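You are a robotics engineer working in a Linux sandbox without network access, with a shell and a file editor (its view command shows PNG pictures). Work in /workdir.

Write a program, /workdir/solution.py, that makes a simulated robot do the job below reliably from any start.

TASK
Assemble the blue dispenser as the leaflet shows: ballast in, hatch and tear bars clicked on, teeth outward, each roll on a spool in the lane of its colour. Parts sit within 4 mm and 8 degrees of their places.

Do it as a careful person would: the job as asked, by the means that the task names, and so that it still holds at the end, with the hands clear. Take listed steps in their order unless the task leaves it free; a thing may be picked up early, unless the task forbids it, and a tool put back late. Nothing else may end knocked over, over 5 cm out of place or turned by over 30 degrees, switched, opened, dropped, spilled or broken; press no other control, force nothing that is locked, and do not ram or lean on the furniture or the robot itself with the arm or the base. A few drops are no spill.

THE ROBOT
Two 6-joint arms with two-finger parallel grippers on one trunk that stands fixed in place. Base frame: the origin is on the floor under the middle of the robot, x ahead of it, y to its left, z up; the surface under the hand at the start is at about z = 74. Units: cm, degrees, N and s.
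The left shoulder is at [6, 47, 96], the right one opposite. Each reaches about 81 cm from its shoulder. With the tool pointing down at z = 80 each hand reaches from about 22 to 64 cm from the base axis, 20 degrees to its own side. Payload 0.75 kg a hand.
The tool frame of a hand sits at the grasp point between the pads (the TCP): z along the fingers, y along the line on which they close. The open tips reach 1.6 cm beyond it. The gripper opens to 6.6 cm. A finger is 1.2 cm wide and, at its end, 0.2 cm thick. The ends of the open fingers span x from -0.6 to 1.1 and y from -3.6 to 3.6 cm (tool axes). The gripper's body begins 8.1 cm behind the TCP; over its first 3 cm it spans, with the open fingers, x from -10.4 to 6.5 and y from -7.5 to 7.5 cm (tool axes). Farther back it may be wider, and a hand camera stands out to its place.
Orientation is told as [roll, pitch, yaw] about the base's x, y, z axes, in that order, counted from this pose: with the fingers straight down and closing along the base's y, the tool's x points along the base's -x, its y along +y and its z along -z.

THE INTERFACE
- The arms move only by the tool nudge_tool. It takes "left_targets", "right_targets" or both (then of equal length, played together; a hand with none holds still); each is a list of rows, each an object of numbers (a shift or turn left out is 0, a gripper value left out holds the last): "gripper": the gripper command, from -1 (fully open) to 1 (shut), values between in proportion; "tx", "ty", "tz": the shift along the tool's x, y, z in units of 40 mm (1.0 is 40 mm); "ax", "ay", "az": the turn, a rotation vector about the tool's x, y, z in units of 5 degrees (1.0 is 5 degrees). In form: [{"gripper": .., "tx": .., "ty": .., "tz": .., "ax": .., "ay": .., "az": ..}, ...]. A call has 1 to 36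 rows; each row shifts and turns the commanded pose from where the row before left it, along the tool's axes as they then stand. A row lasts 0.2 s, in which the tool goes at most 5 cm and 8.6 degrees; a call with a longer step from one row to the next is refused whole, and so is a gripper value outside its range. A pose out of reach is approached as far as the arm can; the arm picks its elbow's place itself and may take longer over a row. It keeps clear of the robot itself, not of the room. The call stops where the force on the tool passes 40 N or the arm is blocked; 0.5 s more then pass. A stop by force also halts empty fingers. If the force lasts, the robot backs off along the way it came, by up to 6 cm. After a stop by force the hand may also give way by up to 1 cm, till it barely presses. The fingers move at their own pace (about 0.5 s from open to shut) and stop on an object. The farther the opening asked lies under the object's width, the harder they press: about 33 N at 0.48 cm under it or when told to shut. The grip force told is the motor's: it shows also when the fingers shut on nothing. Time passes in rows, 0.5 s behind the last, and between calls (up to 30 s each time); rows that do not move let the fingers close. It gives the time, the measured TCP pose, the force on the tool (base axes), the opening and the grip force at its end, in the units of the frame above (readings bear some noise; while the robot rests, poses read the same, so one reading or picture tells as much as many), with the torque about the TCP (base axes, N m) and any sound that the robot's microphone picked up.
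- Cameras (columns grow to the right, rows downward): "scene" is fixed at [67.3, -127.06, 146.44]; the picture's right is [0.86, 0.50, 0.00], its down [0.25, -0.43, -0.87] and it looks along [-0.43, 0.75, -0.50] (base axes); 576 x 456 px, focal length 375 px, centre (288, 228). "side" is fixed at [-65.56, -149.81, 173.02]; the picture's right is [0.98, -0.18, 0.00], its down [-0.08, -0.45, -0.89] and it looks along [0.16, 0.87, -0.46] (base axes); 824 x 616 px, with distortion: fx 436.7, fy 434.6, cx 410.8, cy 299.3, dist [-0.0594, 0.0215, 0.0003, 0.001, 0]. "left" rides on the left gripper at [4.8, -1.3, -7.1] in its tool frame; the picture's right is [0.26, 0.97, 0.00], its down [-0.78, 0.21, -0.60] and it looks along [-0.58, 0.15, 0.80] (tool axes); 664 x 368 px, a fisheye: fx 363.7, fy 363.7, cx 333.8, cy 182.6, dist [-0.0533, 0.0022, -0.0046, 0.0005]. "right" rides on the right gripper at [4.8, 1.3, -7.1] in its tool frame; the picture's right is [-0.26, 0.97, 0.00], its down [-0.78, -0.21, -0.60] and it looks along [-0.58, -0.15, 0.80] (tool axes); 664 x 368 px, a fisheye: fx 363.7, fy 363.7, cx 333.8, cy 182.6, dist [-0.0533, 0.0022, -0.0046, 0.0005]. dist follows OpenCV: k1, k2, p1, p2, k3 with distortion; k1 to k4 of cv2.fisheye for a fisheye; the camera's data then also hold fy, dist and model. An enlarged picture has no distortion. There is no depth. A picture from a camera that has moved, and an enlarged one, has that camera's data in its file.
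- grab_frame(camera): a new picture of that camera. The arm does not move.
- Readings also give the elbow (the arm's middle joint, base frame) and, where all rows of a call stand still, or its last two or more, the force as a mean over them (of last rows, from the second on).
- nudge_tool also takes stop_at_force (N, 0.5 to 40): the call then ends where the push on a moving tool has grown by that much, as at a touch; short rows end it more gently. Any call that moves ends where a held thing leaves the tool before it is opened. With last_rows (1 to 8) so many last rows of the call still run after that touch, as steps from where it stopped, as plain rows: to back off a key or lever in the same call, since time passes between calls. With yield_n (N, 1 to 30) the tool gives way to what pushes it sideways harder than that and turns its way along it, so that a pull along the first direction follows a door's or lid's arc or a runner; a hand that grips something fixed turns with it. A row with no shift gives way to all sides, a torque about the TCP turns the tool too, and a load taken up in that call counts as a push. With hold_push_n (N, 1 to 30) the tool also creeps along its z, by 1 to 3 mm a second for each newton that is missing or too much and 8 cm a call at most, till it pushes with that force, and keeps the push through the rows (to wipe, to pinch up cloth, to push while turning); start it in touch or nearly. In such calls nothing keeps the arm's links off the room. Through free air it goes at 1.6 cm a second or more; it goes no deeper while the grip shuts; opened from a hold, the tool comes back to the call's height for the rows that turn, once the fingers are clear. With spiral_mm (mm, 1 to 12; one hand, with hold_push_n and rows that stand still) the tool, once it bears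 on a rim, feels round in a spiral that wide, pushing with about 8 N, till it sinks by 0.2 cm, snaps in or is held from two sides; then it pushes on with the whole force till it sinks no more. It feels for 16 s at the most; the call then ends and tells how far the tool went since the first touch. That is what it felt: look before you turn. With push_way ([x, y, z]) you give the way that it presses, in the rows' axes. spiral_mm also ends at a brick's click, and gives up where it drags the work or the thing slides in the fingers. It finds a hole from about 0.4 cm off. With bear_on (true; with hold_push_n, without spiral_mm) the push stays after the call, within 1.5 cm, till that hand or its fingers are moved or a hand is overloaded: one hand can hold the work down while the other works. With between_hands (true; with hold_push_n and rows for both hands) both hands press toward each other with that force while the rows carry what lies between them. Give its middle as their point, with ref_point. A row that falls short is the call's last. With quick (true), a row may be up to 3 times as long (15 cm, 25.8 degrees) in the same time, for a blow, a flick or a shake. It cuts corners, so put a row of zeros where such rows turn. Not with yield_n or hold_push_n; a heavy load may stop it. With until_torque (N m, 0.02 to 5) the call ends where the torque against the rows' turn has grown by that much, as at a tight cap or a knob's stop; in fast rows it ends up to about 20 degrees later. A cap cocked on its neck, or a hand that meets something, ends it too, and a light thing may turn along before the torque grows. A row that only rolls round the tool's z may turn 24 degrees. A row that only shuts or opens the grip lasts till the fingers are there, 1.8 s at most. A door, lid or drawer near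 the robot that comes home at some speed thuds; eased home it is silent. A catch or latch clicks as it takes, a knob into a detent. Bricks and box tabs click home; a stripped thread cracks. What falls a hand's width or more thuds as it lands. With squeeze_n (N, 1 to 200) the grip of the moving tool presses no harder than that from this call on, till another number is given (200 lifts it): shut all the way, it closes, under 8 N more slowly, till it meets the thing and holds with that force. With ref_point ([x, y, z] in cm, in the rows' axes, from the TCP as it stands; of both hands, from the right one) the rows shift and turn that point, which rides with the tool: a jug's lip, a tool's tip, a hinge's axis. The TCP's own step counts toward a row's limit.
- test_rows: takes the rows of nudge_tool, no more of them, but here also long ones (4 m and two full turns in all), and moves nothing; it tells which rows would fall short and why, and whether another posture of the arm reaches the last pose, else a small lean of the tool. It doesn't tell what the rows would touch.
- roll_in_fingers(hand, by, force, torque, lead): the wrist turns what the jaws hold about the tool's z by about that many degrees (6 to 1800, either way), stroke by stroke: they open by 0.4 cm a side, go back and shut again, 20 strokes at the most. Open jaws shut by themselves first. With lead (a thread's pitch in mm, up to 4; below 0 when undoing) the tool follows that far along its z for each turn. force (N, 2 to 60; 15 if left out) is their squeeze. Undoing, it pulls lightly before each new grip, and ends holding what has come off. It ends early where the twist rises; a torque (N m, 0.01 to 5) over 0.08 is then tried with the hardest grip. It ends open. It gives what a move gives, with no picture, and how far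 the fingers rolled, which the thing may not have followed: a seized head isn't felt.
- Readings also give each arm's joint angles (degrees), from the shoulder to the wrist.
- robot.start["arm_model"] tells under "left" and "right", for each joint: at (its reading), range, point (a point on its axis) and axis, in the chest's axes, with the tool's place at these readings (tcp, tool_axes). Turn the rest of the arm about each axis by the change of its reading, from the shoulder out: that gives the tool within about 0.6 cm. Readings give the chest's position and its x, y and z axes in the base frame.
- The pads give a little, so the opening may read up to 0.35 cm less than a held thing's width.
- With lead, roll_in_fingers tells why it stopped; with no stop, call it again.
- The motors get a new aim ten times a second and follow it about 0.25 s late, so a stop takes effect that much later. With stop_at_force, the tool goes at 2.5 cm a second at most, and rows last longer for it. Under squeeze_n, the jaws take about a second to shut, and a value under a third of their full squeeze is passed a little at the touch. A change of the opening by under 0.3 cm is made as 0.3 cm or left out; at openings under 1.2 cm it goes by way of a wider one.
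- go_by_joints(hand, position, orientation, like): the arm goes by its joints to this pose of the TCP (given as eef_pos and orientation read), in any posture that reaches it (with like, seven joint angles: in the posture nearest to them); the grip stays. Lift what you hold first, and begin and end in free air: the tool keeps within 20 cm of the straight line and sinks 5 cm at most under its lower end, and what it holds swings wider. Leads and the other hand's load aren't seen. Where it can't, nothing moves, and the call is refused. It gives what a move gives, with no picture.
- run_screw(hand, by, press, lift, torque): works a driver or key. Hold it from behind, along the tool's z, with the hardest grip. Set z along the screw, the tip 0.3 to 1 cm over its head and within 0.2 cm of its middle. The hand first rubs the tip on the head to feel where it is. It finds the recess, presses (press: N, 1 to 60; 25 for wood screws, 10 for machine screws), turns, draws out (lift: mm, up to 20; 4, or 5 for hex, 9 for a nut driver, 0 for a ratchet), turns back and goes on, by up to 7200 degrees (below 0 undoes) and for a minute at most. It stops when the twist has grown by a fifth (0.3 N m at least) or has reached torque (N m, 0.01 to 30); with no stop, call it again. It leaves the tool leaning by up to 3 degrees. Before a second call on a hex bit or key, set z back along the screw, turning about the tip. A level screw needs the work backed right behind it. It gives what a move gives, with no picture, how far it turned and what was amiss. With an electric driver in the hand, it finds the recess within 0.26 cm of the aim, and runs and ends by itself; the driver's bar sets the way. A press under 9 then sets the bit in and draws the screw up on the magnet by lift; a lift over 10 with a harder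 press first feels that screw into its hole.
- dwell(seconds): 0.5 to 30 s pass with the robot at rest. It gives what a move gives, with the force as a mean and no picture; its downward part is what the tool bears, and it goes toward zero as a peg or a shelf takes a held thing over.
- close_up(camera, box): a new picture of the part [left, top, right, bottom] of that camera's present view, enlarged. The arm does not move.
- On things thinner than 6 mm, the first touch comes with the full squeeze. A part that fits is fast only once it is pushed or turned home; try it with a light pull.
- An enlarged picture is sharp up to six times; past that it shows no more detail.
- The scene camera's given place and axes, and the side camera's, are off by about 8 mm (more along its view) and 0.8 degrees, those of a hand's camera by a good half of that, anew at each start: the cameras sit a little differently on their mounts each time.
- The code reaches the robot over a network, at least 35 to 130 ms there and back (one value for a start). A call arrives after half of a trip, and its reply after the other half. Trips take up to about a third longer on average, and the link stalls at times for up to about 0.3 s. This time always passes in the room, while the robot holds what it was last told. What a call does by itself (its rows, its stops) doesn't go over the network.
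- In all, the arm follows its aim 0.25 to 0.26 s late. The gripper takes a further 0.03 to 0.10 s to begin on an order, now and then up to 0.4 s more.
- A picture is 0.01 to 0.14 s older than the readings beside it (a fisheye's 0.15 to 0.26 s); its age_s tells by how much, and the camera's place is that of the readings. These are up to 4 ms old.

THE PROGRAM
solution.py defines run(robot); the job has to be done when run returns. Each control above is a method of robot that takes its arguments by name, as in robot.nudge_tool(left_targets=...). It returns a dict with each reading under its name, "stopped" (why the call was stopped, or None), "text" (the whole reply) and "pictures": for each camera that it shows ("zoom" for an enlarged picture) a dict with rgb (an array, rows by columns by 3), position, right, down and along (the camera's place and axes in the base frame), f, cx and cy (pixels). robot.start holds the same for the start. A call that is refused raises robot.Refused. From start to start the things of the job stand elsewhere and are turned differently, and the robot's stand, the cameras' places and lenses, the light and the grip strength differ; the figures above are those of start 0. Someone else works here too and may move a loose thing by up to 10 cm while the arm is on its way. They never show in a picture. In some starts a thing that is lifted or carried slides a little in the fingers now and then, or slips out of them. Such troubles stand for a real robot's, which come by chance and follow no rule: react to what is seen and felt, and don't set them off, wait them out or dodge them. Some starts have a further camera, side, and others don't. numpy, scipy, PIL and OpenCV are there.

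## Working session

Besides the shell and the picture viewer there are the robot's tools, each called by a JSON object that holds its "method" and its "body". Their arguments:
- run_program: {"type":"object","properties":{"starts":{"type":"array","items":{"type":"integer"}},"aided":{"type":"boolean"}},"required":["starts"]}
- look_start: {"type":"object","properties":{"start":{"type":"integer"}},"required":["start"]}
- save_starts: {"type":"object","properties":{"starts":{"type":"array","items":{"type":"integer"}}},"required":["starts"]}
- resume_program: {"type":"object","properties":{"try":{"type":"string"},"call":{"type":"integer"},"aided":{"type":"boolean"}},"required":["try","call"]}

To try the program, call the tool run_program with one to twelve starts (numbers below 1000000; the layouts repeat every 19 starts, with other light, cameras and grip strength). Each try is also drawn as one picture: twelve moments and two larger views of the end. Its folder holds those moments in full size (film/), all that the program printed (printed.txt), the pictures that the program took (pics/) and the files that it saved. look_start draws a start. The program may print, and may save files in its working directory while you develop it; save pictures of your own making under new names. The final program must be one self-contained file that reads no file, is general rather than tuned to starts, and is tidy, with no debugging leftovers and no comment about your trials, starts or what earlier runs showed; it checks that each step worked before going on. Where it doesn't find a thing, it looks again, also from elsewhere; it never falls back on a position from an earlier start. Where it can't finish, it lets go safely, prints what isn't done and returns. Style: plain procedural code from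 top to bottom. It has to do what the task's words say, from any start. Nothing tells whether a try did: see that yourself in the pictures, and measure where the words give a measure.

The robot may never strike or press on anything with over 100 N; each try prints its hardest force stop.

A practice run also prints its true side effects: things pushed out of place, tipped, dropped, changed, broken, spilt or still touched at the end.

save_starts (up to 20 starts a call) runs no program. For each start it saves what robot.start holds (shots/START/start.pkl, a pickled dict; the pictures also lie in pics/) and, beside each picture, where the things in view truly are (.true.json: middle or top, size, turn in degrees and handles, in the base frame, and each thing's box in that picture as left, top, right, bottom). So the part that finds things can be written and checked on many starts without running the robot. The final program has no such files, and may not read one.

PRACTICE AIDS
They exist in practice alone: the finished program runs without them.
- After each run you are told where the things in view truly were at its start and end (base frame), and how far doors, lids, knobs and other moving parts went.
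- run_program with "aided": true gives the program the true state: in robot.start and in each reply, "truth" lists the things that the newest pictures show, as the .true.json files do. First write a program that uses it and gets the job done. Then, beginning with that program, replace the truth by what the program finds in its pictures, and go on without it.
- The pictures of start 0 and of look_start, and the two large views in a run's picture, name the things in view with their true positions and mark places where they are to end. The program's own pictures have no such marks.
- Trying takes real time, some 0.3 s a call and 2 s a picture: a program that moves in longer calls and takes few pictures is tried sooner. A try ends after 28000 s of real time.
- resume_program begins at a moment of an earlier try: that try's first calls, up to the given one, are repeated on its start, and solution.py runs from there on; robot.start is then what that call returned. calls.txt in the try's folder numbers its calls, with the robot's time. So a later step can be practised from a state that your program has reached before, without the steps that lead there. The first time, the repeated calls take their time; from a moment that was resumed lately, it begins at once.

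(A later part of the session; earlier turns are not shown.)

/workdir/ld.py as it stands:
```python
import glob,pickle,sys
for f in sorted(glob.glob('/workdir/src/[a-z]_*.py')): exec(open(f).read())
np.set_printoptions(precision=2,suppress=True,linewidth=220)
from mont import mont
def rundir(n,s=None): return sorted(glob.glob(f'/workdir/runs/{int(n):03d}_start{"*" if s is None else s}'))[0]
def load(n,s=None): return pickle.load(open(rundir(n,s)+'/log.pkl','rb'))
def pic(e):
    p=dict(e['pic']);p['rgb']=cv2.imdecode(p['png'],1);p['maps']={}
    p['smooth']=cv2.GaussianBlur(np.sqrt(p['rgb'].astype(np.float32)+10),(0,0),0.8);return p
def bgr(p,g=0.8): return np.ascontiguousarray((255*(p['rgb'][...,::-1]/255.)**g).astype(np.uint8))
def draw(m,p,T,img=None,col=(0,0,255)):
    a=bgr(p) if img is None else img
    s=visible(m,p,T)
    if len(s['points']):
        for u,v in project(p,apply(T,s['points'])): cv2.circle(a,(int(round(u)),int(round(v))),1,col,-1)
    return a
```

{"method": "run_program", "body": {"starts": [0,1,4,5,7,10,11,14,15,16,17,18], "aided": true}}

```text
start 0: the program ran to its end; ended at 1042 s after 485 calls; force stops 0; side effects: none; picture: runs/025_start0/film.png
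truly, at the start (base frame, cm): blue dispenser body middle [48.7, 1.8, 78.6], turned -71.0 degrees; axle spool middle [38.3, 17.6, 76.7], turned 97.0 degrees; cream stay tape roll middle [70.6, -33.5, 75.5], turned 12.0 degrees; axle spool middle [50.8, 33.2, 76.2], turned -39.0 degrees; purple stay tape roll middle [65.6, 34.3, 75.5], turned -18.0 degrees; axle spool middle [58.1, 19.9, 76.7], turned 97.0 degrees; red stay tape roll middle [30.3, 27.9, 75.5], turned 93.0 degrees; iron ballast weight middle [56.1, -29.0, 75.0], turned 65.0 degrees; steel tear bar middle [37.4, -25.6, 74.5], turned 122.0 degrees; steel tear bar middle [41.0, -14.9, 74.5], turned 68.0 degrees; steel tear bar middle [55.4, -17.6, 74.5], turned 159.0 degrees; black ballast hatch middle [65.8, -18.3, 74.9], turned 50.0 degrees; spool board middle [48.2, 18.8, 74.6], turned -83.0 degrees
truly, at the end (base frame, cm): blue dispenser body middle [48.3, 1.6, 78.6], turned -70.0 degrees; axle spool middle [49.9, 8.3, 81.2], turned -160.0 degrees; cream stay tape roll middle [49.9, 8.3, 81.1], turned 20.0 degrees; axle spool middle [53.8, -2.3, 81.2], turned -159.0 degrees; purple stay tape roll middle [51.9, 2.9, 81.0], turned -160.0 degrees; axle spool middle [51.9, 2.9, 81.2], turned 20.0 degrees; red stay tape roll middle [53.8, -2.3, 81.0], turned 21.0 degrees; iron ballast weight middle [43.3, -0.3, 76.4], turned 110.0 degrees; steel tear bar middle [39.2, -1.8, 81.8], turned -70.0 degrees; steel tear bar middle [37.3, 3.5, 81.8], turned -70.0 degrees; steel tear bar middle [41.1, -7.0, 81.8], turned -70.0 degrees; black ballast hatch middle [43.3, -0.3, 78.5], turned 110.0 degrees; long partition middle [50.4, -60.9, 76.8], turned -82.0 degrees; spool board middle [47.5, 19.2, 74.6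], turned -83.0 degrees; long partition middle [54.9, -60.2, 76.8], turned -82.0 degrees; short partition middle [59.3, -59.6, 76.8], turned -82.0 degrees
seated 8 calls 485 real 2115

start 1: the program ran to its end; ended at 1531 s after 753 calls; force stops 0; side effects: none; picture: runs/025_start1/film.png
truly, at the start (base frame, cm): blue dispenser body middle [52.6, -4.6, 78.6], turned -119.0 degrees; axle spool middle [32.7, 3.2, 76.2], turned -172.0 degrees; cream stay tape roll middle [49.4, -38.4, 75.5], turned -5.0 degrees; axle spool middle [55.6, 23.0, 76.2], turned 55.0 degrees; purple stay tape roll middle [71.2, 22.4, 75.5], turned 4.0 degrees; axle spool middle [59.0, 11.5, 76.7], turned 80.0 degrees; red stay tape roll middle [37.2, 28.4, 75.5], turned 44.0 degrees; iron ballast weight middle [53.0, -23.8, 75.0], turned 34.0 degrees; steel tear bar middle [27.2, -10.5, 74.5], turned 9.0 degrees; steel tear bar middle [60.3, -34.3, 74.5], turned -85.0 degrees; steel tear bar middle [41.0, -20.8, 74.5], turned -143.0 degrees; black ballast hatch middle [31.0, -38.7, 74.9], turned -51.0 degrees; spool board middle [49.1, 13.2, 74.6], turned -100.0 degrees
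truly, at the end (base frame, cm): blue dispenser body middle [52.3, -4.3, 78.6], turned -117.0 degrees; axle spool middle [55.6, -6.1, 81.2], turned 153.0 degrees; cream stay tape roll middle [58.2, -1.0, 81.1], turned 153.0 degrees; axle spool middle [53.1, -10.9, 81.2], turned -26.0 degrees; purple stay tape roll middle [55.7, -6.1, 81.0], turned 152.0 degrees; axle spool middle [58.2, -1.0, 81.2], turned -27.0 degrees; red stay tape roll middle [53.1, -10.9, 81.1], turned -26.0 degrees; iron ballast weight middle [47.6, -1.8, 76.4], turned -117.0 degrees; steel tear bar middle [41.1, -4.9, 81.8], turned -117.0 degrees; steel tear bar middle [43.6, 0.1, 81.8], turned -117.0 degrees; steel tear bar middle [46.1, 5.1, 81.8], turned -118.0 degrees; black ballast hatch middle [47.5, -1.8, 78.6], turned -117.0 degrees; long partition middle [27.2, -62.5, 76.8], turned -100.0 degrees; long partition middle [31.7, -63.2, 76.8], turned -100.0 degrees; short partition middle [36.1, -64.0, 76.8], turned -100.0 degrees; slotted partition stand middle [36.1, -64.0, 75.0], turned -100.0 degrees
Looking again, as the reel does not go in.
seated 8 calls 753 real 3144

start 4: the program ran to its end; ended at 967 s after 526 calls; force stops 1, the hardest at 41 N; side effects: lane bar1 is still touched; picture: runs/025_start4/film.png
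truly, at the start (base frame, cm): blue dispenser body middle [50.7, -0.3, 78.6], turned -99.0 degrees; axle spool middle [43.5, 17.7, 76.7], turned 80.0 degrees; cream stay tape roll middle [52.8, -31.3, 75.5], turned -24.0 degrees; axle spool middle [34.3, 9.2, 76.2], turned -98.0 degrees; purple stay tape roll middle [62.9, 26.4, 75.5], turned 176.0 degrees; axle spool middle [63.3, 14.4, 76.7], turned 80.0 degrees; red stay tape roll middle [40.7, 31.1, 75.5], turned -6.0 degrees; iron ballast weight middle [37.2, -29.5, 75.0], turned 133.0 degrees; steel tear bar middle [37.3, -18.9, 74.5], turned 110.0 degrees; steel tear bar middle [30.6, -17.7, 74.5], turned 82.0 degrees; steel tear bar middle [38.1, -12.2, 74.5], turned -110.0 degrees; black ballast hatch middle [65.5, -9.6, 74.9], turned 79.0 degrees; spool board middle [53.4, 16.1, 74.6], turned -100.0 degrees
truly, at the end (base frame, cm): blue dispenser body middle [50.2, -0.6, 78.6], turned -97.0 degrees; axle spool middle [43.5, 17.7, 76.7], turned 80.0 degrees; cream stay tape roll middle [52.8, -31.3, 75.5], turned -24.0 degrees; axle spool middle [34.3, 9.2, 76.2], turned -98.0 degrees; purple stay tape roll middle [62.9, 26.4, 75.5], turned 176.0 degrees; axle spool middle [63.3, 14.4, 76.7], turned 80.0 degrees; red stay tape roll middle [40.7, 31.1, 75.5], turned -6.0 degrees; iron ballast weight middle [45.0, 0.2, 76.4], turned -97.0 degrees; steel tear bar middle [40.3, 0.5, 82.3], turned -97.0 degrees; steel tear bar middle [39.8, -4.9, 81.8], turned -97.0 degrees; steel tear bar middle [38.1, -12.2, 74.5], turned -110.0 degrees; black ballast hatch middle [44.9, 0.1, 78.5], turned 83.0 degrees; spool board middle [53.4, 16.1, 74.6], turned -100.0 degrees; dispenser leaflet middle [83.1, 0.1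, 87.3], turned -99.0 degrees
Looking again, as the bar does not go in.
Looking again, as the bar does not go in.
Looking again, as the bar does not go in.
Looking again, as the bar does not go in.
  File "solution.py", line 1847, in attempt   File "solution.py", line 1966, in recover RuntimeError: too many recoveries
seated 3 calls 526 real 2116

start 5: the program ran to its end; ended at 1023 s after 494 calls; force stops 0; side effects: none; picture: runs/025_start5/film.png
truly, at the start (base frame, cm): blue dispenser body middle [52.4, -20.2, 78.6], turned 104.0 degrees; axle spool middle [36.9, -4.2, 76.7], turned 95.0 degrees; cream stay tape roll middle [70.8, -42.8, 75.5], turned -68.0 degrees; axle spool middle [46.9, -3.3, 76.7], turned 95.0 degrees; purple stay tape roll middle [55.6, 11.2, 75.5], turned 8.0 degrees; axle spool middle [56.9, -2.5, 76.7], turned 95.0 degrees; red stay tape roll middle [33.4, 7.8, 75.5], turned 179.0 degrees; iron ballast weight middle [68.1, -60.6, 75.0], turned -19.0 degrees; steel tear bar middle [60.3, -40.8, 74.5], turned -45.0 degrees; steel tear bar middle [68.6, -31.1, 74.5], turned -69.0 degrees; steel tear bar middle [54.6, -36.4, 74.5], turned -172.0 degrees; black ballast hatch middle [51.7, -55.1, 74.9], turned -10.0 degrees; spool board middle [46.9, -3.3, 74.6], turned -85.0 degrees
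truly, at the end (base frame, cm): blue dispenser body middle [52.3, -20.3, 78.6], turned 104.0 degrees; axle spool middle [48.7, -21.1, 81.2], turned -166.0 degrees; cream stay tape roll middle [50.0, -26.5, 81.1], turned 14.0 degrees; axle spool middle [49.9, -26.5, 81.2], turned -166.0 degrees; purple stay tape roll middle [48.7, -21.1, 81.1], turned 14.0 degrees; axle spool middle [47.3, -15.5, 81.2], turned 14.0 degrees; red stay tape roll middle [47.3, -15.6, 81.1], turned 14.0 degrees; iron ballast weight middle [57.5, -18.9, 76.4], turned 103.0 degrees; steel tear bar middle [61.7, -17.9, 81.8], turned 104.0 degrees; steel tear bar middle [60.4, -12.5, 81.8], turned 104.0 degrees; steel tear bar middle [63.1, -23.4, 81.8], turned 104.0 degrees; black ballast hatch middle [57.5, -19.0, 78.5], turned -76.0 degrees
seated 8 calls 494 real 2082

start 7: the program ran to its end; ended at 1292 s after 616 calls; force stops 1, the hardest at 40 N; side effects: none; picture: runs/025_start7/film.png
truly, at the start (base frame, cm): blue dispenser body middle [53.1, 4.9, 78.6], turned -88.0 degrees; axle spool middle [34.7, -3.5, 76.2], turned -179.0 degrees; cream stay tape roll middle [62.8, -37.0, 75.5], turned -34.0 degrees; axle spool middle [41.9, 20.3, 76.7], turned 98.0 degrees; purple stay tape roll middle [56.8, 33.8, 75.5], turned -177.0 degrees; axle spool middle [51.8, 21.6, 76.7], turned 98.0 degrees; red stay tape roll middle [37.7, 34.3, 75.5], turned -28.0 degrees; iron ballast weight middle [44.5, -20.4, 75.0], turned 99.0 degrees; steel tear bar middle [53.9, -10.8, 74.5], turned 103.0 degrees; steel tear bar middle [48.0, -8.8, 74.5], turned -142.0 degrees; steel tear bar middle [31.6, -15.2, 74.5], turned 72.0 degrees; black ballast hatch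 middle [55.9, -18.4, 74.9], turned -149.0 degrees; spool board middle [41.9, 20.3, 74.6], turned -82.0 degrees
truly, at the end (base frame, cm): blue dispenser body middle [53.2, 4.9, 78.6], turned -88.0 degrees; axle spool middle [52.3, 21.7, 77.4], turned -166.0 degrees; cream stay tape roll middle [56.8, 10.7, 81.0], turned -178.0 degrees; axle spool middle [57.0, 4.8, 81.2], turned 1.0 degrees; purple stay tape roll middle [56.9, 4.9, 81.1], turned 0.0 degrees; axle spool middle [56.8, 10.7, 81.2], turned 2.0 degrees; red stay tape roll middle [52.6, 21.1, 79.0], turned 110.0 degrees; iron ballast weight middle [47.8, 4.6, 76.4], turned -88.0 degrees; steel tear bar middle [43.4, 4.6, 81.8], turned -88.0 degrees; steel tear bar middle [43.3, 10.2, 81.8], turned -88.0 degrees; steel tear bar middle [43.6, -1.0, 81.8], turned -88.0 degrees; black ballast hatch middle [47.8, 4.7, 78.5], turned 92.0 degrees; spool board middle [41.6, 20.4, 74.6], turned -82.0 degrees; bundle of white board middle [85.8, -39.9, 76.7], turned -91.0 degrees; short partition middle [58.3, -58.2, 76.8], turned -88.0 degrees; short partition middle [53.8, -58.3, 76.8], turned -88.0 degrees
Looking again, as the spool is not where it was.
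Looking again, as no roll is in sight.
Looking again, as no roll is in sight.
Looking again, as no roll is in sight.
  File "solution.py", line 1847, in attempt   File "solution.py", line 1966, in recover RuntimeError: too many recoveries
seated 7 calls 616 real 2381

start 10: the program ran to its end; ended at 1224 s after 617 calls; force stops 1, the hardest at 40 N; side effects: none; picture: runs/025_start10/film.png
truly, at the start (base frame, cm): blue dispenser body middle [53.5, 0.6, 78.6], turned 4.0 degrees; axle spool middle [32.9, 19.5, 76.7], turned 88.0 degrees; cream stay tape roll middle [54.7, -34.8, 75.5], turned -169.0 degrees; axle spool middle [31.4, 4.6, 76.2], turned 117.0 degrees; purple stay tape roll middle [50.8, 30.8, 75.5], turned -87.0 degrees; axle spool middle [52.9, 19.0, 76.7], turned 88.0 degrees; red stay tape roll middle [35.7, 34.2, 75.5], turned 121.0 degrees; iron ballast weight middle [35.1, -23.4, 75.0], turned -86.0 degrees; steel tear bar middle [45.9, -16.4, 74.5], turned 89.0 degrees; steel tear bar middle [33.8, -39.0, 74.5], turned -71.0 degrees; steel tear bar middle [27.8, -26.8, 74.5], turned -1.0 degrees; black ballast hatch middle [36.2, -13.0, 74.9], turned 9.0 degrees; spool board middle [42.9, 19.2, 74.6], turned -92.0 degrees
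truly, at the end (base frame, cm): blue dispenser body middle [53.4, 0.5, 78.6], turned 4.0 degrees; axle spool middle [47.8, 3.9, 81.2], turned -86.0 degrees; cream stay tape roll middle [47.8, 3.9, 81.0], turned 94.0 degrees; axle spool middle [58.9, 4.6, 81.2], turned 94.0 degrees; purple stay tape roll middle [53.1, 4.3, 81.0], turned -86.0 degrees; axle spool middle [53.1, 4.3, 81.2], turned 94.0 degrees; red stay tape roll middle [58.9, 4.7, 81.0], turned -86.0 degrees; iron ballast weight middle [53.8, -4.9, 76.4], turned -176.0 degrees; steel tear bar middle [59.7, -8.8, 81.8], turned 3.0 degrees; steel tear bar middle [54.1, -9.2, 81.8], turned 4.0 degrees; steel tear bar middle [48.5, -9.6, 81.8], turned 4.0 degrees; black ballast hatch middle [53.8, -4.8, 78.5], turned 4.0 degrees; long partition middle [35.6, -61.2, 76.8], turned -89.0 degrees; long partition middle [40.1, -61.1, 76.8], turned -89.0 degrees; short partition middle [44.6, -61.1, 76.8], turned -89.0 degrees; slotted partition stand middle [44.6, -61.1, 75.0], turned -89.0 degrees
Looking again, as the bar is not where it was.
seated 8 calls 617 real 2486

start 11: the program ran to its end; ended at 1179 s after 574 calls; force stops 0; side effects: none; picture: runs/025_start11/film.png
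truly, at the start (base frame, cm): blue dispenser body middle [42.4, -6.0, 78.6], turned 87.0 degrees; axle spool middle [38.5, 10.7, 76.7], turned 86.0 degrees; cream stay tape roll middle [66.2, -42.6, 75.5], turned -10.0 degrees; axle spool middle [48.5, 10.0, 76.7], turned 86.0 degrees; purple stay tape roll middle [55.0, 23.5, 75.5], turned 113.0 degrees; axle spool middle [61.9, -9.0, 76.2], turned -109.0 degrees; red stay tape roll middle [37.7, 27.7, 75.5], turned -72.0 degrees; iron ballast weight middle [39.6, -30.0, 75.0], turned -14.0 degrees; steel tear bar middle [34.9, -37.5, 74.5], turned 139.0 degrees; steel tear bar middle [34.6, -23.8, 74.5], turned -50.0 degrees; steel tear bar middle [50.0, -26.0, 74.5], turned 40.0 degrees; black ballast hatch middle [60.8, -21.5, 74.9], turned -29.0 degrees; spool board middle [48.5, 10.0, 74.6], turned -94.0 degrees
truly, at the end (base frame, cm): blue dispenser body middle [42.5, -6.1, 78.6], turned 87.0 degrees; axle spool middle [38.3, -11.5, 81.2], turned -3.0 degrees; cream stay tape roll middle [38.3, -11.6, 81.1], turned -4.0 degrees; axle spool middle [38.7, -5.8, 81.2], turned -3.0 degrees; purple stay tape roll middle [38.7, -6.1, 81.0], turned -3.0 degrees; axle spool middle [39.1, -0.1, 81.2], turned 176.0 degrees; red stay tape roll middle [39.1, -0.2, 81.1], turned -3.0 degrees; iron ballast weight middle [47.8, -6.3, 76.4], turned -94.0 degrees; steel tear bar middle [52.2, -6.7, 81.8], turned 86.0 degrees; steel tear bar middle [51.8, -12.3, 81.8], turned 86.0 degrees; steel tear bar middle [52.5, -1.1, 81.8], turned 87.0 degrees; black ballast hatch middle [47.8, -6.4, 78.5], turned 86.0 degrees; long partition middle [36.5, -67.4, 76.8], turned -92.0 degrees; long partition middle [41.0, -67.6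, 76.8], turned -92.0 degrees; short partition middle [45.5, -67.8, 76.8], turned -92.0 degrees; slotted partition stand middle [45.5, -67.8, 75.0], turned -92.0 degrees
Looking again, as the board is not where it was.
seated 8 calls 574 real 2404

start 14: the program ran to its end; ended at 1315 s after 639 calls; force stops 0; side effects: lane spool1 is still touched; lane roll3 is still touched; picture: runs/025_start14/film.png
truly, at the start (base frame, cm): blue dispenser body middle [52.4, 7.1, 78.6], turned -66.0 degrees; axle spool middle [37.8, 24.9, 76.7], turned 91.0 degrees; cream stay tape roll middle [51.9, -26.5, 75.5], turned -59.0 degrees; axle spool middle [47.8, 25.2, 76.7], turned 91.0 degrees; purple stay tape roll middle [41.7, 37.8, 75.5], turned -85.0 degrees; axle spool middle [57.8, 25.4, 76.7], turned 91.0 degrees; red stay tape roll middle [26.8, 36.9, 75.5], turned -139.0 degrees; iron ballast weight middle [38.4, -13.5, 75.0], turned -157.0 degrees; steel tear bar middle [35.9, 1.3, 74.5], turned -79.0 degrees; steel tear bar middle [65.2, -21.7, 74.5], turned -164.0 degrees; steel tear bar middle [35.0, -21.0, 74.5], turned 13.0 degrees; black ballast hatch middle [28.1, 6.8, 74.9], turned -75.0 degrees; spool board middle [47.8, 25.2, 74.6], turned -89.0 degrees
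truly, at the end (base frame, cm): blue dispenser body middle [51.9, 7.2, 78.6], turned -67.0 degrees; axle spool middle [57.3, 3.9, 90.5], turned 36.0 degrees; cream stay tape roll middle [53.2, 13.8, 81.0], turned -157.0 degrees; axle spool middle [53.2, 13.8, 81.2], turned 23.0 degrees; purple stay tape roll middle [55.4, 8.7, 81.0], turned 23.0 degrees; axle spool middle [55.4, 8.7, 81.2], turned -157.0 degrees; red stay tape roll middle [57.4, 3.9, 90.4], turned 100.0 degrees; iron ballast weight middle [47.0, 5.1, 76.4], turned -67.0 degrees; steel tear bar middle [40.7, 8.7, 81.8], turned -67.0 degrees; steel tear bar middle [42.9, 3.5, 81.8], turned -67.0 degrees; steel tear bar middle [45.1, -1.7, 81.8], turned -67.0 degrees; black ballast hatch middle [46.9, 5.2, 78.5], turned -67.0 degrees; dispenser leaflet middle [77.8, 19.0, 87.3], turned -90.0 degrees; spool board middle [47.3, 25.3, 74.6], turned -89.0 degrees
Looking again, as the ballast is not where it was.
Looking again, as the reel does not go in.
Looking again, as the body is not where it was.
Looking again, as the body is not where it was.
  File "solution.py", line 1847, in attempt   File "solution.py", line 1966, in recover RuntimeError: too many recoveries
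seated 7 calls 639 real 2763

start 15: the program ran to its end; ended at 1149 s after 552 calls; force stops 0; side effects: none; picture: runs/025_start15/film.png
truly, at the start (base frame, cm): blue dispenser body middle [42.1, -10.0, 78.6], turned 176.0 degrees; axle spool middle [52.0, 20.3, 76.2], turned 5.0 degrees; cream stay tape roll middle [65.8, -39.1, 75.5], turned 20.0 degrees; axle spool middle [49.2, 6.3, 76.7], turned 89.0 degrees; purple stay tape roll middle [67.3, 23.3, 75.5], turned 44.0 degrees; axle spool middle [59.2, 6.1, 76.7], turned 89.0 degrees; red stay tape roll middle [37.9, 21.9, 75.5], turned 18.0 degrees; iron ballast weight middle [48.5, -53.4, 75.0], turned 86.0 degrees; steel tear bar middle [52.4, -30.5, 74.5], turned -133.0 degrees; steel tear bar middle [35.1, -25.6, 74.5], turned 142.0 degrees; steel tear bar middle [43.5, -44.4, 74.5], turned 175.0 degrees; black ballast hatch middle [58.8, -11.3, 74.9], turned -25.0 degrees; spool board middle [49.2, 6.3, 74.6], turned -91.0 degrees
truly, at the end (base frame, cm): blue dispenser body middle [42.1, -10.0, 78.6], turned 176.0 degrees; axle spool middle [36.1, -13.4, 81.2], turned -94.0 degrees; cream stay tape roll middle [47.3, -14.2, 81.1], turned 85.0 degrees; axle spool middle [47.3, -14.2, 81.2], turned -94.0 degrees; purple stay tape roll middle [41.7, -13.8, 81.0], turned -95.0 degrees; axle spool middle [41.7, -13.8, 81.2], turned 86.0 degrees; red stay tape roll middle [36.1, -13.4, 81.1], turned 86.0 degrees; iron ballast weight middle [42.6, -4.8, 76.4], turned -4.0 degrees; steel tear bar middle [48.4, -0.8, 81.8], turned 175.0 degrees; steel tear bar middle [37.3, 0.1, 81.8], turned 176.0 degrees; steel tear bar middle [42.9, -0.3, 81.8], turned 175.0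 degrees; black ballast hatch middle [42.5, -4.7, 78.5], turned 175.0 degrees; long partition middle [38.8, -71.8, 76.8], turned -91.0 degrees; long partition middle [43.3, -71.9, 76.8], turned -91.0 degrees; short partition middle [47.8, -72.0, 76.8], turned -91.0 degrees; slotted partition stand middle [47.8, -72.0, 75.0], turned -91.0 degrees
Looking again, as the roll slipped out of the fingers.
seated 8 calls 552 real 2287

start 16: the program ran to its end; ended at 1201 s after 573 calls; force stops 0; side effects: none; picture: runs/025_start16/film.png
truly, at the start (base frame, cm): blue dispenser body middle [42.3, -4.4, 78.6], turned -103.0 degrees; axle spool middle [37.9, 13.4, 76.7], turned 76.0 degrees; cream stay tape roll middle [61.4, -29.6, 75.5], turned -78.0 degrees; axle spool middle [47.6, 11.1, 76.7], turned 76.0 degrees; purple stay tape roll middle [64.5, 23.2, 75.5], turned -81.0 degrees; axle spool middle [57.3, 8.7, 76.7], turned 76.0 degrees; red stay tape roll middle [38.8, 28.1, 75.5], turned 159.0 degrees; iron ballast weight middle [31.0, -23.2, 75.0], turned 75.0 degrees; steel tear bar middle [35.6, -35.4, 74.5], turned -147.0 degrees; steel tear bar middle [41.8, -29.5, 74.5], turned -166.0 degrees; steel tear bar middle [28.3, -38.8, 74.5], turned -173.0 degrees; black ballast hatch middle [46.9, -22.3, 74.9], turned -33.0 degrees; spool board middle [47.6, 11.1, 74.6], turned -104.0 degrees
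truly, at the end (base frame, cm): blue dispenser body middle [42.3, -4.4, 78.6], turned -103.0 degrees; axle spool middle [47.2, 0.3, 81.2], turned -13.0 degrees; cream stay tape roll middle [47.2, 0.3, 81.1], turned 167.0 degrees; axle spool middle [45.9, -5.2, 81.2], turned 167.0 degrees; purple stay tape roll middle [45.9, -5.2, 81.0], turned 167.0 degrees; axle spool middle [44.7, -10.6, 81.2], turned -13.0 degrees; red stay tape roll middle [44.7, -10.6, 81.0], turned 168.0 degrees; iron ballast weight middle [37.1, -3.1, 76.4], turned 77.0 degrees; steel tear bar middle [31.6, -7.7, 81.8], turned -103.0 degrees; steel tear bar middle [34.1, 3.2, 81.8], turned -103.0 degrees; steel tear bar middle [32.8, -2.2, 81.8], turned -103.0 degrees; black ballast hatch middle [37.1, -3.2, 78.5], turned 77.0 degrees; long partition middle [27.6, -64.0, 76.8], turned -100.0 degrees; long partition middle [32.0, -64.8, 76.8], turned -100.0 degrees; short partition middle [36.4, -65.6, 76.8], turned -100.0 degrees; slotted partition stand middle [36.4, -65.6, 75.0], turned -100.0 degrees
Looking again, as the bar does not go in.
seated 8 calls 573 real 2581

start 17: the program ran to its end; ended at 1050 s after 479 calls; force stops 0; side effects: lane hatch is still touched; picture: runs/025_start17/film.png
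truly, at the start (base frame, cm): blue dispenser body middle [44.4, -8.2, 78.6], turned 67.0 degrees; axle spool middle [34.3, 14.1, 76.7], turned 90.0 degrees; cream stay tape roll middle [34.6, -39.5, 75.5], turned 87.0 degrees; axle spool middle [44.3, 14.2, 76.7], turned 90.0 degrees; purple stay tape roll middle [60.9, 27.6, 75.5], turned 112.0 degrees; axle spool middle [54.3, 14.2, 76.7], turned 90.0 degrees; red stay tape roll middle [42.4, 29.7, 75.5], turned -128.0 degrees; iron ballast weight middle [69.4, -28.9, 75.0], turned -36.0 degrees; steel tear bar middle [39.1, -25.7, 74.5], turned 39.0 degrees; steel tear bar middle [52.3, -33.4, 74.5], turned 162.0 degrees; steel tear bar middle [44.2, -39.8, 74.5], turned -169.0 degrees; black ballast hatch middle [63.8, 7.0, 74.9], turned -115.0 degrees; spool board middle [44.3, 14.2, 74.6], turned -90.0 degrees
truly, at the end (base frame, cm): blue dispenser body middle [44.3, -8.3, 78.6], turned 66.0 degrees; axle spool middle [34.1, 14.1, 76.7], turned 91.0 degrees; cream stay tape roll middle [34.6, -39.5, 75.5], turned 87.0 degrees; axle spool middle [44.1, 14.3, 76.7], turned 91.0 degrees; purple stay tape roll middle [60.9, 27.6, 75.5], turned 112.0 degrees; axle spool middle [71.1, 29.2, 76.2], turned 56.0 degrees; red stay tape roll middle [42.4, 29.7, 75.5], turned -128.0 degrees; iron ballast weight middle [49.2, -10.4, 76.4], turned 67.0 degrees; steel tear bar middle [39.1, -25.7, 74.5], turned 39.0 degrees; steel tear bar middle [52.3, -33.4, 74.5], turned 162.0 degrees; steel tear bar middle [44.2, -39.8, 74.5], turned -169.0 degrees; black ballast hatch middle [51.0, 27.5, 78.6], turned 75.0 degrees; spool board middle [44.1, 14.2, 74.6], turned -89.0 degrees; long partition middle [38.0, -63.9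, 76.8], turned -92.0 degrees; long partition middle [42.5, -64.1, 76.8], turned -92.0 degrees; short partition middle [47.0, -64.3, 76.8], turned -92.0 degrees
Looking again, as the ballast is not where it was.
Looking again, as the hatch could not be brought to its place.
Looking again, as the hatch could not be brought to its place.
Looking again, as the hatch could not be brought to its place.
  File "solution.py", line 1847, in attempt   File "solution.py", line 1966, in recover RuntimeError: too many recoveries
seated 1 calls 479 real 1767

start 18: the program ran to its end; ended at 1154 s after 545 calls; force stops 0; side effects: none; picture: runs/025_start18/film.png
truly, at the start (base frame, cm): blue dispenser body middle [41.9, 2.3, 78.6], turned -99.0 degrees; axle spool middle [36.4, 20.0, 76.7], turned 87.0 degrees; cream stay tape roll middle [54.5, -30.5, 75.5], turned -63.0 degrees; axle spool middle [46.4, 19.5, 76.7], turned 87.0 degrees; purple stay tape roll middle [62.3, 33.4, 75.5], turned -39.0 degrees; axle spool middle [56.4, 19.0, 76.7], turned 87.0 degrees; red stay tape roll middle [34.2, 33.2, 75.5], turned -58.0 degrees; iron ballast weight middle [26.4, -22.9, 75.0], turned -70.0 degrees; steel tear bar middle [29.7, -11.9, 74.5], turned 96.0 degrees; steel tear bar middle [33.8, -38.1, 74.5], turned 82.0 degrees; steel tear bar middle [35.4, -26.8, 74.5], turned 106.0 degrees; black ballast hatch middle [56.4, -15.9, 74.9], turned -148.0 degrees; spool board middle [46.4, 19.5, 74.6], turned -93.0 degrees
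truly, at the end (base frame, cm): blue dispenser body middle [41.9, 2.2, 78.6], turned -99.0 degrees; axle spool middle [46.5, 7.1, 81.2], turned -9.0 degrees; cream stay tape roll middle [46.4, 7.0, 81.1], turned -9.0 degrees; axle spool middle [44.7, -3.8, 81.2], turned -10.0 degrees; purple stay tape roll middle [45.6, 1.7, 81.1], turned -9.0 degrees; axle spool middle [45.6, 1.7, 81.2], turned -9.0 degrees; red stay tape roll middle [44.7, -3.9, 81.1], turned -9.0 degrees; iron ballast weight middle [36.7, 3.1, 76.4], turned 81.0 degrees; steel tear bar middle [31.4, -1.7, 81.8], turned -99.0 degrees; steel tear bar middle [32.3, 3.8, 81.8], turned -99.0 degrees; steel tear bar middle [33.1, 9.3, 81.8], turned -99.0 degrees; black ballast hatch middle [36.6, 3.1, 78.5], turned -99.0 degrees; long partition middle [34.9, -59.7, 76.8], turned -91.0 degrees; long partition middle [39.4, -59.8, 76.8], turned -91.0 degrees; short partition middle [43.9, -59.8, 76.8], turned -91.0 degrees; slotted partition stand middle [43.9, -59.8, 75.0], turned -91.0 degrees
Looking again, as the ballast is not where it was.
seated 8 calls 545 real 2244
```

```bash
cd /workdir && cat tr.sh; grep -n "=====\|!!\|>>" runs/025_start4/trace.txt | cut -c1-200 | head -60
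```

```text
#!/bin/bash
# tr.sh RUN START FROM TO
f=$(ls -d runs/$(printf %03d $1)_start$2)/trace.txt
grep -v ">>  stops so far" $f | sed 's/ | stops so far.*//; s/ (1 calls)//; s/ (0 calls)//; s/  */ /g' | awk -v a=${3:-0} -v b=${4:-99999} '$1>=a && $1<=b' | cut -c1-170
6:  66 ===== fit_ballast real 400 clock 147.6
32:  95 ===== fit_hatch real 505 clock 229.0
66: 131    >>  heard: snap
76: 135 ===== fit_bar real 620 clock 303.9
100: 170    >>  heard: snap
110: 175 ===== fit_bar real 764 clock 373.9
136: 201    >> stopped in row 12 (right hand): the force on the tool passed its limit at 41 N (the readings are from after the stop); the commanded pose is now the measured one stopped in row 12 (righ
358:    checkpoint(); say('=====', step.__name__, 'real %.0f clock %s' % (time.time() - T0, STATE['robot'].reply['clock'])); return _attempt(step, arguments)
```

```bash
cd /workdir && for s in 0 1 4 5 7 10 11 14 15 16 18; do echo "== $s"; grep "before SEEN\|bear_down [23]\|heard\|wiggle" runs/025_start$s/trace.txt | awk '/before/{p=1} p' | sed 's/  */ /g' | cut -c1-170 | head -24; done > /tmp/o.txt; grep -c . /tmp/o.txt; sed -n 1,75p /tmp/o.txt
```

```text
176
== 0
 150 before SEEN [ 0.01 0.12 0.22 2.74 -3.72 0.77] slid [0.07 0.07 2.71] q 0.75 0.77
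 151 >> heard: snap
 152 bear_down 20 [0.03 0.06 0.01] ang 2.2 F [5.5, 12.0, 22.5] SEEN [-0.01 -0.16 -0.17 -7.63 0.06 0.02] slid [-0.22 -0.16 -9.7 ] q 0.80 0.80
 176 wiggle [-0.08 0.05 0.22] ang 0.6 (1 calls)
 178 before SEEN [-0.06 0.02 0.18 0.52 -1.19 0.42] slid [-0. -0.01 0.03] q 0.85 0.86
 179 >> heard: snap
 180 bear_down 20 [-0.02 0.06 0.08] ang 2.8 F [5.0, 13.2, 22.5] SEEN [ 0.02 0.01 0.03 0.15 -3.7 0.54] slid [-0.04 -0.01 -2.34] q 0.91 0.88
 207 wiggle [0.02 0.13 0.2 ] ang 0.2 (1 calls)
 209 before SEEN [-0.04 0.02 0.19 -0.88 0.97 0.7 ] slid [-0.06 0.08 -1.19] q 0.95 0.84
 210 >> heard: snap
 211 bear_down 20 [ 0.01 0.13 -0.05] ang 1.3 F [7.8, 8.5, 22.6] SEEN [-0.04 -0.02 0.07 -0.25 1.28 0.93] slid [-0.1 0.17 -1.43] q 0.94 0.81
 236 wiggle [-0.19 -0.02 1.81] ang 0.3 (1 calls)
 302 wiggle [0.2 0.09 5.61] ang 0.3 (1 calls)
 336 wiggle [ 0.06 -0.19 1.09] ang 0.4 (1 calls)
== 1
 168 before SEEN [-0.06 0.01 0.16 0.32 0.41 0.07] slid [-0. 0.01 -0.06] q 0.93 0.84
 169 >> heard: snap
 170 bear_down 20 [-0.07 0.05 -0.05] ang 2.1 F [5.7, 5.3, 22.9] SEEN [-0.03 0.02 0.03 3.27 1.01 0.31] slid [0.02 0.09 2.56] q 0.94 0.83
 216 before SEEN [ 0.01 0.05 0.05 0.29 0. -0.16] slid [ 0. -0. -0.05] q 0.95 0.80
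 217 >> heard: snap
 218 bear_down 20 [-0.05 0.06 -0.06] ang 3.7 F [12.3, -11.6, 20.8] SEEN [-0.03 0.02 -0.04 0.73 -0.13 -0.61] slid [-0.01 0.03 -2.92] q 0.94 0.82
 258 wiggle [0.02 0.09 0.15] ang 0.7 (1 calls)
 260 before SEEN [-0. 0.06 0.02 0.16 -0.13 -0.08] slid [ 0.01 -0.01 -0.14] q 0.93 0.79
 261 >> heard: snap
 262 bear_down 20 [-0.02 0.13 -0.02] ang 4.2 F [10.0, -13.2, 20.9] SEEN [-0.03 0.04 -0.08 0.72 -0.39 -0.5 ] slid [-0.01 0.03 -2.94] q 0.94 0.82
 478 wiggle [ 0.04 -0.03 1.36] ang 0.4 (1 calls)
 695 wiggle [ 0.05 -0.08 1.47] ang 0.3 (1 calls)
== 4
 169 before SEEN [-0.01 0.07 0.14 -0.21 0.05 0.29] slid [0. 0. 0.01] q 0.96 0.79
 170 >> heard: snap
 171 bear_down 20 [ 0.01 0.05 -0.05] ang 0.9 F [5.3, 8.4, 23.2] SEEN [ 0.02 0.03 0.03 -2.14 -0.1 0.35] slid [-0.03 0.06 -2.62] q 0.97 0.82
 196 before SEEN [-0.04 -0.2 0.09 0.04 -0.04 0.38] slid [ 0. 0.01 -0.01] q 0.79 0.82
 198 bear_down 20 [-0.05 -0.06 -0.25] ang 2.8 F [3.3, 10.5, 22.9] SEEN [-0.04 -0.04 0.04 2.28 0.66 0.43] slid [0.07 0.29 0.64] q 1.00 0.83
 200 bear_down 27 [-0.05 -0.02 -0.22] ang 4.5 F [3.9, 12.7, 30.9] SEEN [-0.03 -0.04 0.11 3.67 1.7 0.6 ] slid [0.07 0.32 0.77] q 1.00 0.82
 202 bear_down 32 [-0.05 -0.08 -0.17] ang 5.8 F [-1.2, 1.3, 4.6] SEEN [ 0.01 -0.05 0.22 4.6 1.28 0.76] slid [0.08 0.38 0.7 ] q 0.99 0.75
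 222 before SEEN [-0.02 -0.01 0.13 0.08 -0.4 0.05] slid [-0. 0. 0.03] q 1.00 0.84
 224 bear_down 20 [-0.05 0.04 0.13] ang 2.2 F [0.3, 9.2, 20.9] SEEN [-0.01 -0.02 0.13 1.56 0.51 0.26] slid [-0. 0.02 0.02] q 1.00 0.82
 226 bear_down 27 [-0.05 0.05 0.16] ang 3.6 F [0.4, 10.3, 29.8] SEEN [ 0. -0.03 0.18 2.44 1.29 0.46] slid [-0. 0.03 -0.02] q 0.97 0.81
 228 bear_down 32 [-0.06 0.08 0.17] ang 4.8 F [-0.1, 9.6, 37.3] SEEN [-0.02 -0.03 0.17 3.16 3.12 0.6 ] slid [ 0. 0.01 -0.04] q 0.97 0.84
 241 before SEEN [-0. -0.01 0.15 0.36 -0.07 0.21] slid [-0. -0.01 0.04] q 1.00 0.85
 243 bear_down 20 [0. 0.03 0.21] ang 2.8 F [0.5, 9.5, 21.6] SEEN [-0.01 -0.02 0.15 1.79 1.19 0.65] slid [-0. -0.01 -0.1 ] q 0.99 0.81
 245 bear_down 27 [0. 0.03 0.22] ang 4.5 F [1.7, 11.9, 31.5] SEEN [-0.01 -0.03 0.18 2.79 2.67 0.93] slid [-0. -0.02 -0.11] q 0.99 0.84
 247 bear_down 32 [0.01 0.04 0.24] ang 5.5 F [0.9, 11.6, 38.8] SEEN [ 0. -0.05 0.22 3.82 2.69 1.17] slid [ 0. -0.01 -0.03] q 0.98 0.78
 292 before SEEN [-0. -0.02 0.17 0.57 -0.05 0.76] slid [-0. 0. 0.15] q 1.00 0.87
 294 bear_down 20 [-0.05 0.01 0.14] ang 3.3 F [0.7, 9.5, 22.7] SEEN [ 0.01 -0.03 0.17 2.12 1.18 1.14] slid [-0. 0.02 0.01] q 0.99 0.83
 296 bear_down 27 [-0.03 0.02 0.17] ang 4.9 F [1.5, 10.8, 30.9] SEEN [-0.02 -0.04 0.19 3.05 3.17 1.37] slid [-0. -0.01 -0.07] q 0.96 0.82
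 298 bear_down 32 [-0.02 0.05 0.19] ang 6.0 F [2.7, 11.9, 37.1] SEEN [-0.02 -0.06 0.21 4.03 4.01 1.48] slid [-0. -0.01 0.02] q 0.98 0.79
 308 wiggle [-0.01 0.01 0.21] ang 0.7 (1 calls)
 310 before SEEN [ 0.01 -0.01 0.16 0.3 -0.67 0.26] slid [-0. -0.01 0.02] q 1.00 0.86
 312 bear_down 20 [-0.02 0.04 0.21] ang 2.4 F [-0.6, 7.6, 21.8] SEEN [ 0.02 -0.01 0.19 1.39 0.6 0.36] slid [-0. 0.01 -0.05] q 1.00 0.83
 314 bear_down 27 [-0.04 0.05 0.23] ang 3.8 F [-1.0, 8.5, 30.7] SEEN [ 0.03 -0.02 0.22 2.41 1.5 0.58] slid [-0. 0. 0.02] q 1.00 0.81
 316 bear_down 32 [-0.03 0.06 0.24] ang 5.0 F [-0.7, 8.9, 37.4] SEEN [ 0.02 -0.04 0.23 3.36 2.44 0.77] slid [-0. 0. 0.01] q 1.00 0.78
== 5
 154 before SEEN [ 0.02 0.07 0.13 2.03 0.71 -0.45] slid [0.04 0.03 3.02] q 0.95 0.88
 155 >> heard: snap
 156 bear_down 20 [-0.01 -0.02 -0.04] ang 3.9 F [20.7, 4.6, 21.5] SEEN [-0. 0.03 0.01 -2.01 0.36 -0.18] slid [0.05 0.02 2.06] q 0.82 0.86
 209 wiggle [-0.02 -0.13 -0.03] ang 0.4 (1 calls)
 211 before SEEN [ 0.01 -0.08 0.01 0.12 -0.04 0.33] slid [0.02 0.02 0.51] q 0.96 0.89
 212 >> heard: snap
 213 bear_down 20 [-0.03 -0.1 -0.12] ang 3.9 F [19.6, 6.2, 20.1] SEEN [ 0.01 0.01 -0.03 -2.04 0.17 0.21] slid [0.1 0.1 1.88] q 0.94 0.92
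 262 before SEEN [-0.04 -0.07 0.1 -0.01 -0.11 0.22] slid [0.01 0.01 0.03] q 0.93 0.91
 263 >> heard: snap
 264 bear_down 20 [ 0.04 -0.12 -0.12] ang 3.1 F [9.6, 5.0, 21.2] SEEN [-0.02 -0.04 -0.04 -2.22 -0.5 0.45] slid [0.04 0.02 0.74] q 0.95 0.89
 290 wiggle [-0.01 -0.14 1.6 ] ang 0.3 (1 calls)
 444 wiggle [-0.32 -0.04 1.09] ang 0.4 (1 calls)
== 7
 177 before SEEN [-0.09 -0.1 0.25 0.04 0.22 0.46] slid [ 0. 0. -0.03] q 0.80 0.90
 179 bear_down 20 [-0.04 -0.1 -0.24] ang 3.6 F [9.0, 13.0, 22.8] SEEN [ 0.01 -0.07 -0.01 3.28 -0.23 0.51] slid [0.05 0.25 0.63] q 0.97 0.83
 181 bear_down 27 [-0.03 -0.1 -0.19] ang 5.8 F [12.5, 18.2, 30.7] SEEN [ 0.01 -0.06 0.06 5.02 0.78 0.94] slid [0.06 0.29 0.71] q 0.99 0.82
 183 bear_down 32 [-0.05 -0.11 -0.15] ang 6.5 F [-0.5, -0.5, 2.4] SEEN [ 0.01 -0.05 0.09 5.47 1.48 0.99] slid [0.06 0.29 0.74] q 0.98 0.83
 194 before SEEN [-0.01 -0.02 0.14 0.39 -1.46 -0.06] slid [-0. 0. -0.1] q 1.00 0.84
 195 >> heard: snap
 196 bear_down 20 [-0.04 -0.03 0.05] ang 2.6 F [3.2, 8.5, 21.4] SEEN [-0. 0.01 0.04 2.51 -1.16 -0.16] slid [0.04 0.01 0.12] q 0.96 0.86
 245 before SEEN [-0.01 0.08 0.16 0.74 0.9 0.59] slid [ 0. -0. 0.15] q 0.91 0.84
```

```bash
cd /workdir && ./tr.sh 25 4 135 230 | grep -v "fit body\|settle" | cut -c1-150; cat pv.py | head -30
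```

```text
 135 see_seat [-0.03 0.01 0.07] ang 1.2
 135 fit hatch q=0.91 [-0.04 -0.06 0.1 -0.16 1.07 -0.06]
 135 fit hatch q=0.92 [-0.05 -0.08 0.03 -1.2 1.61 0.29]
 135 CHECKPOINT
 135 ===== fit_bar real 620 clock 303.9
 135 plan (0.97 (0.41 right w3.4/t0 0) place 2)
 135 take bar (0.41 right w3.4/t0 0)
 137 fit bar q=0.97 [ 0.06 -0.26 0. 0.06 -0.82 -6.07]
 137 fit bar q=0.61 [ 0.53 -0.32 0.01 0.17 -0.06 -6.1 ]
 142 seize 3.34 (5 calls)
 144 fit bar q=0.89 [-0.15 0. 0.01 0.52 -1.18 0.3 ]
 144 plan (-7.42 (0 right w3.4/t1 None) place 2)
 144 line_up bar body [ 5.6 -9.5 7. ] 1.00
 147 fit bar q=0.92 [ 0.01 0.01 -0.02 0.07 -0.42 0.11]
 147 see_seat [-0.58 0.13 2.66] ang 1.2
 153 fit bar q=0.95 [ 0.01 0.01 -0.01 0.26 0.14 0.24]
 153 see_seat [-0.04 0.07 0.97] ang 0.3
 166 fit bar q=0.97 [-0. 0. 0.01 -0.88 -0.04 -0.45]
 166 see_seat [ 0.08 -0.02 0.99] ang 1.3
 167 dip -0.05: [0.02 0.03 0.16] ang 1.2
 168 press 4/6 [-0.02 0.03 0.12] ang 1.1 F [2.5, 3.7, 9.2]
 169 before SEEN [-0.01 0.07 0.14 -0.21 0.05 0.29] slid [0. 0. 0.01] q 0.96 0.79
 170 >> heard: snap
 171 bear_down 20 [ 0.01 0.05 -0.05] ang 0.9 F [5.3, 8.4, 23.2] SEEN [ 0.02 0.03 0.03 -2.14 -0.1 0.35] slid [-0.03 0.06 -2.62] q 0.97 0.82
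 172 bear_down 6 [ 0.02 0.03 -0.06] ang 0.7 F [-8.5, -12.4, 10.2] 
 172 let_go bar 1.00
 174 confirm right bar body [ 5.6 -9.5 7. ] 0.40
 175 see_seat [-0.07 0.03 -0.11] ang 0.5
 175 fit bar q=0.93 [-0.01 -0.03 0.06 -0.84 1.78 0.29]
 175 fit bar q=0.94 [-0.05 -0.09 0.17 -0.45 2.1 0.25]
 175 CHECKPOINT
 175 ===== fit_bar real 764 clock 373.9
 175 plan (3.43 (1.65 right w3.4/t14 0) place 1)
 175 take bar (1.65 right w3.4/t14 0)
 177 fit bar q=0.62 [ 0.15 -0.34 0.02 -0.39 0.16 0.96]
 177 fit bar q=0.81 [-0.38 -0.52 0.03 -0.24 -0.54 1.01]
 177 plan (2.04 (0.56 right w3.4/t14 0) place 1)
 177 take bar (0.56 right w3.4/t14 0)
 179 fit bar q=0.89 [0.05 0.1 0.06 0.07 0.04 0.24]
 179 fit bar q=0.42 [ 0.08 0.11 0.02 -0.01 -0.02 0.22]
 186 seize 3.34 (7 calls)
 188 fit bar q=0.78 [ -0.32 -0. 0.29 -0.8 -11.83 -0.16]
 188 plan (-7.47 (0 right w3.4/t26 None) place 1)
 188 line_up bar body [ 0. -9.5 7. ] 1.00
 190 fit bar q=0.78 [ 0.02 -0.01 -0.03 -0.76 0.06 -0.27]
 190 see_seat [-0.01 0.2 2.94] ang 0.6
 193 fit bar q=0.80 [-0. -0.01 0. -0.15 0.04 0.01]
 193 see_seat [-0.01 -0.07 0.91] ang 0.9
 194 dip -0.05: [-0.02 -0.22 0.09] ang 0.6
 195 press 4/6 [-0.07 -0.22 0.09] ang 0.7 F [0.6, 1.2, 8.6]
 196 before SEEN [-0.04 -0.2 0.09 0.04 -0.04 0.38] slid [ 0. 0.01 -0.01] q 0.79 0.82
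 198 bear_down 20 [-0.05 -0.06 -0.25] ang 2.8 F [3.3, 10.5, 22.9] SEEN [-0.04 -0.04 0.04 2.28 0.66 0.43] slid [0.07 0.29 0.64] q 1.00 0.83
 200 bear_down 27 [-0.05 -0.02 -0.22] ang 4.5 F [3.9, 12.7, 30.9] SEEN [-0.03 -0.04 0.11 3.67 1.7 0.6 ] slid [0.07 0.32 0.77] q 1.00 0.82
 201 >> stopped in row 12 (right hand): the force on the tool passed its limit at 41 N (the readings are from after the stop); the commanded pose is n
 202 bear_down 32 [-0.05 -0.08 -0.17] ang 5.8 F [-1.2, 1.3, 4.6] SEEN [ 0.01 -0.05 0.22 4.6 1.28 0.76] slid [0.08 0.38 0.7 ] q 0.99 0.75
 203 bear_down 6 [-0.05 -0.07 -0.15] ang 7.0 F [4.2, 13.3, 10.8] 
 205 fit bar q=0.85 [ 0.23 0.01 -0.32 -2.06 0.52 -0.79]
 205 plan (-7.31 (0 right w3.4/t26 None) place 1)
 205 line_up bar body [ 0. -9.5 7. ] 1.00
 207 fit bar q=0.98 [ 0. 0.03 -0.01 -1.74 -0.02 -0.59]
 207 see_seat [-0.04 0.24 2.8 ] ang 0.9
 213 fit bar q=0.97 [-0. 0.02 0.01 -1.77 0.13 -0.63]
 213 see_seat [ 0.05 -0.08 0.79] ang 0.5
 219 fit bar q=0.98 [-0.02 -0.01 0.03 -1.26 0.08 -0.38]
 219 see_seat [-0.06 0.05 0.94] ang 0.5
 220 dip -0.05: [-0.06 -0.01 0.17] ang 0.4
 221 press 4/6 [-0.09 0. 0.15] ang 0.4 F [-7.6, -10.0, 8.4]
 222 before SEEN [-0.02 -0.01 0.13 0.08 -0.4 0.05] slid [-0. 0. 0.03] q 1.00 0.84
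 224 bear_down 20 [-0.05 0.04 0.13] ang 2.2 F [0.3, 9.2, 20.9] SEEN [-0.01 -0.02 0.13 1.56 0.51 0.26] slid [-0. 0.02 0.02] q 1.00 0.82
 226 bear_down 27 [-0.05 0.05 0.16] ang 3.6 F [0.4, 10.3, 29.8] SEEN [ 0. -0.03 0.18 2.44 1.29 0.46] slid [-0. 0.03 -0.02] q 0.97 0.81
 228 bear_down 32 [-0.06 0.08 0.17] ang 4.8 F [-0.1, 9.6, 37.3] SEEN [-0.02 -0.03 0.17 3.16 3.12 0.6 ] slid [ 0. 0.01 -0.04] q 0.97 0.84
 229 bear_down 6 [-0.07 0.03 0.11] ang 1.1 F [-14.9, -22.4, 12.9] 
exec(open('/workdir/ld.py').read())
import argparse
p=argparse.ArgumentParser();p.add_argument('run');p.add_argument('-t',default='');p.add_argument('-n',default='');p.add_argument('-S',default=None);p.add_argument('-c',type=int,default=4);p.add_argument('-s',type=int,default=400);p.add_argument('-o',default='v/a.png');p.add_argument('-g',type=float,default=.75)
a=p.parse_args();L=load(a.run,a.S);ims=[]
def want(n):
    if not a.n: return True
    for w in a.n.split(','):
        lo,hi=(w.split('-')*2)[:2]
        if int(lo)<=n<=int(hi): return True
for e in L:
    if e['kind']=='pic' and any(t in str(e['tag']) for t in a.t.split(',')) and want(e['n']):
        P=pic(e);im=bgr(P,a.g)
        for kind,T in {k:T for (k,T),_ in sorted(zip(e.get('fits',[]),e.get('priors',[])),key=lambda x:x[1][2])}.items(): draw(MODELS[kind],P,inv(P['camera'])@T,im)
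        cv2.putText(im,'%d %s %s'%(e['n'],P['hand'][0],e['tag']),(4,24),0,.8,(0,255,255),2);ims.append(im)
mont(ims,a.o,a.c,a.s);print(len(ims))
```

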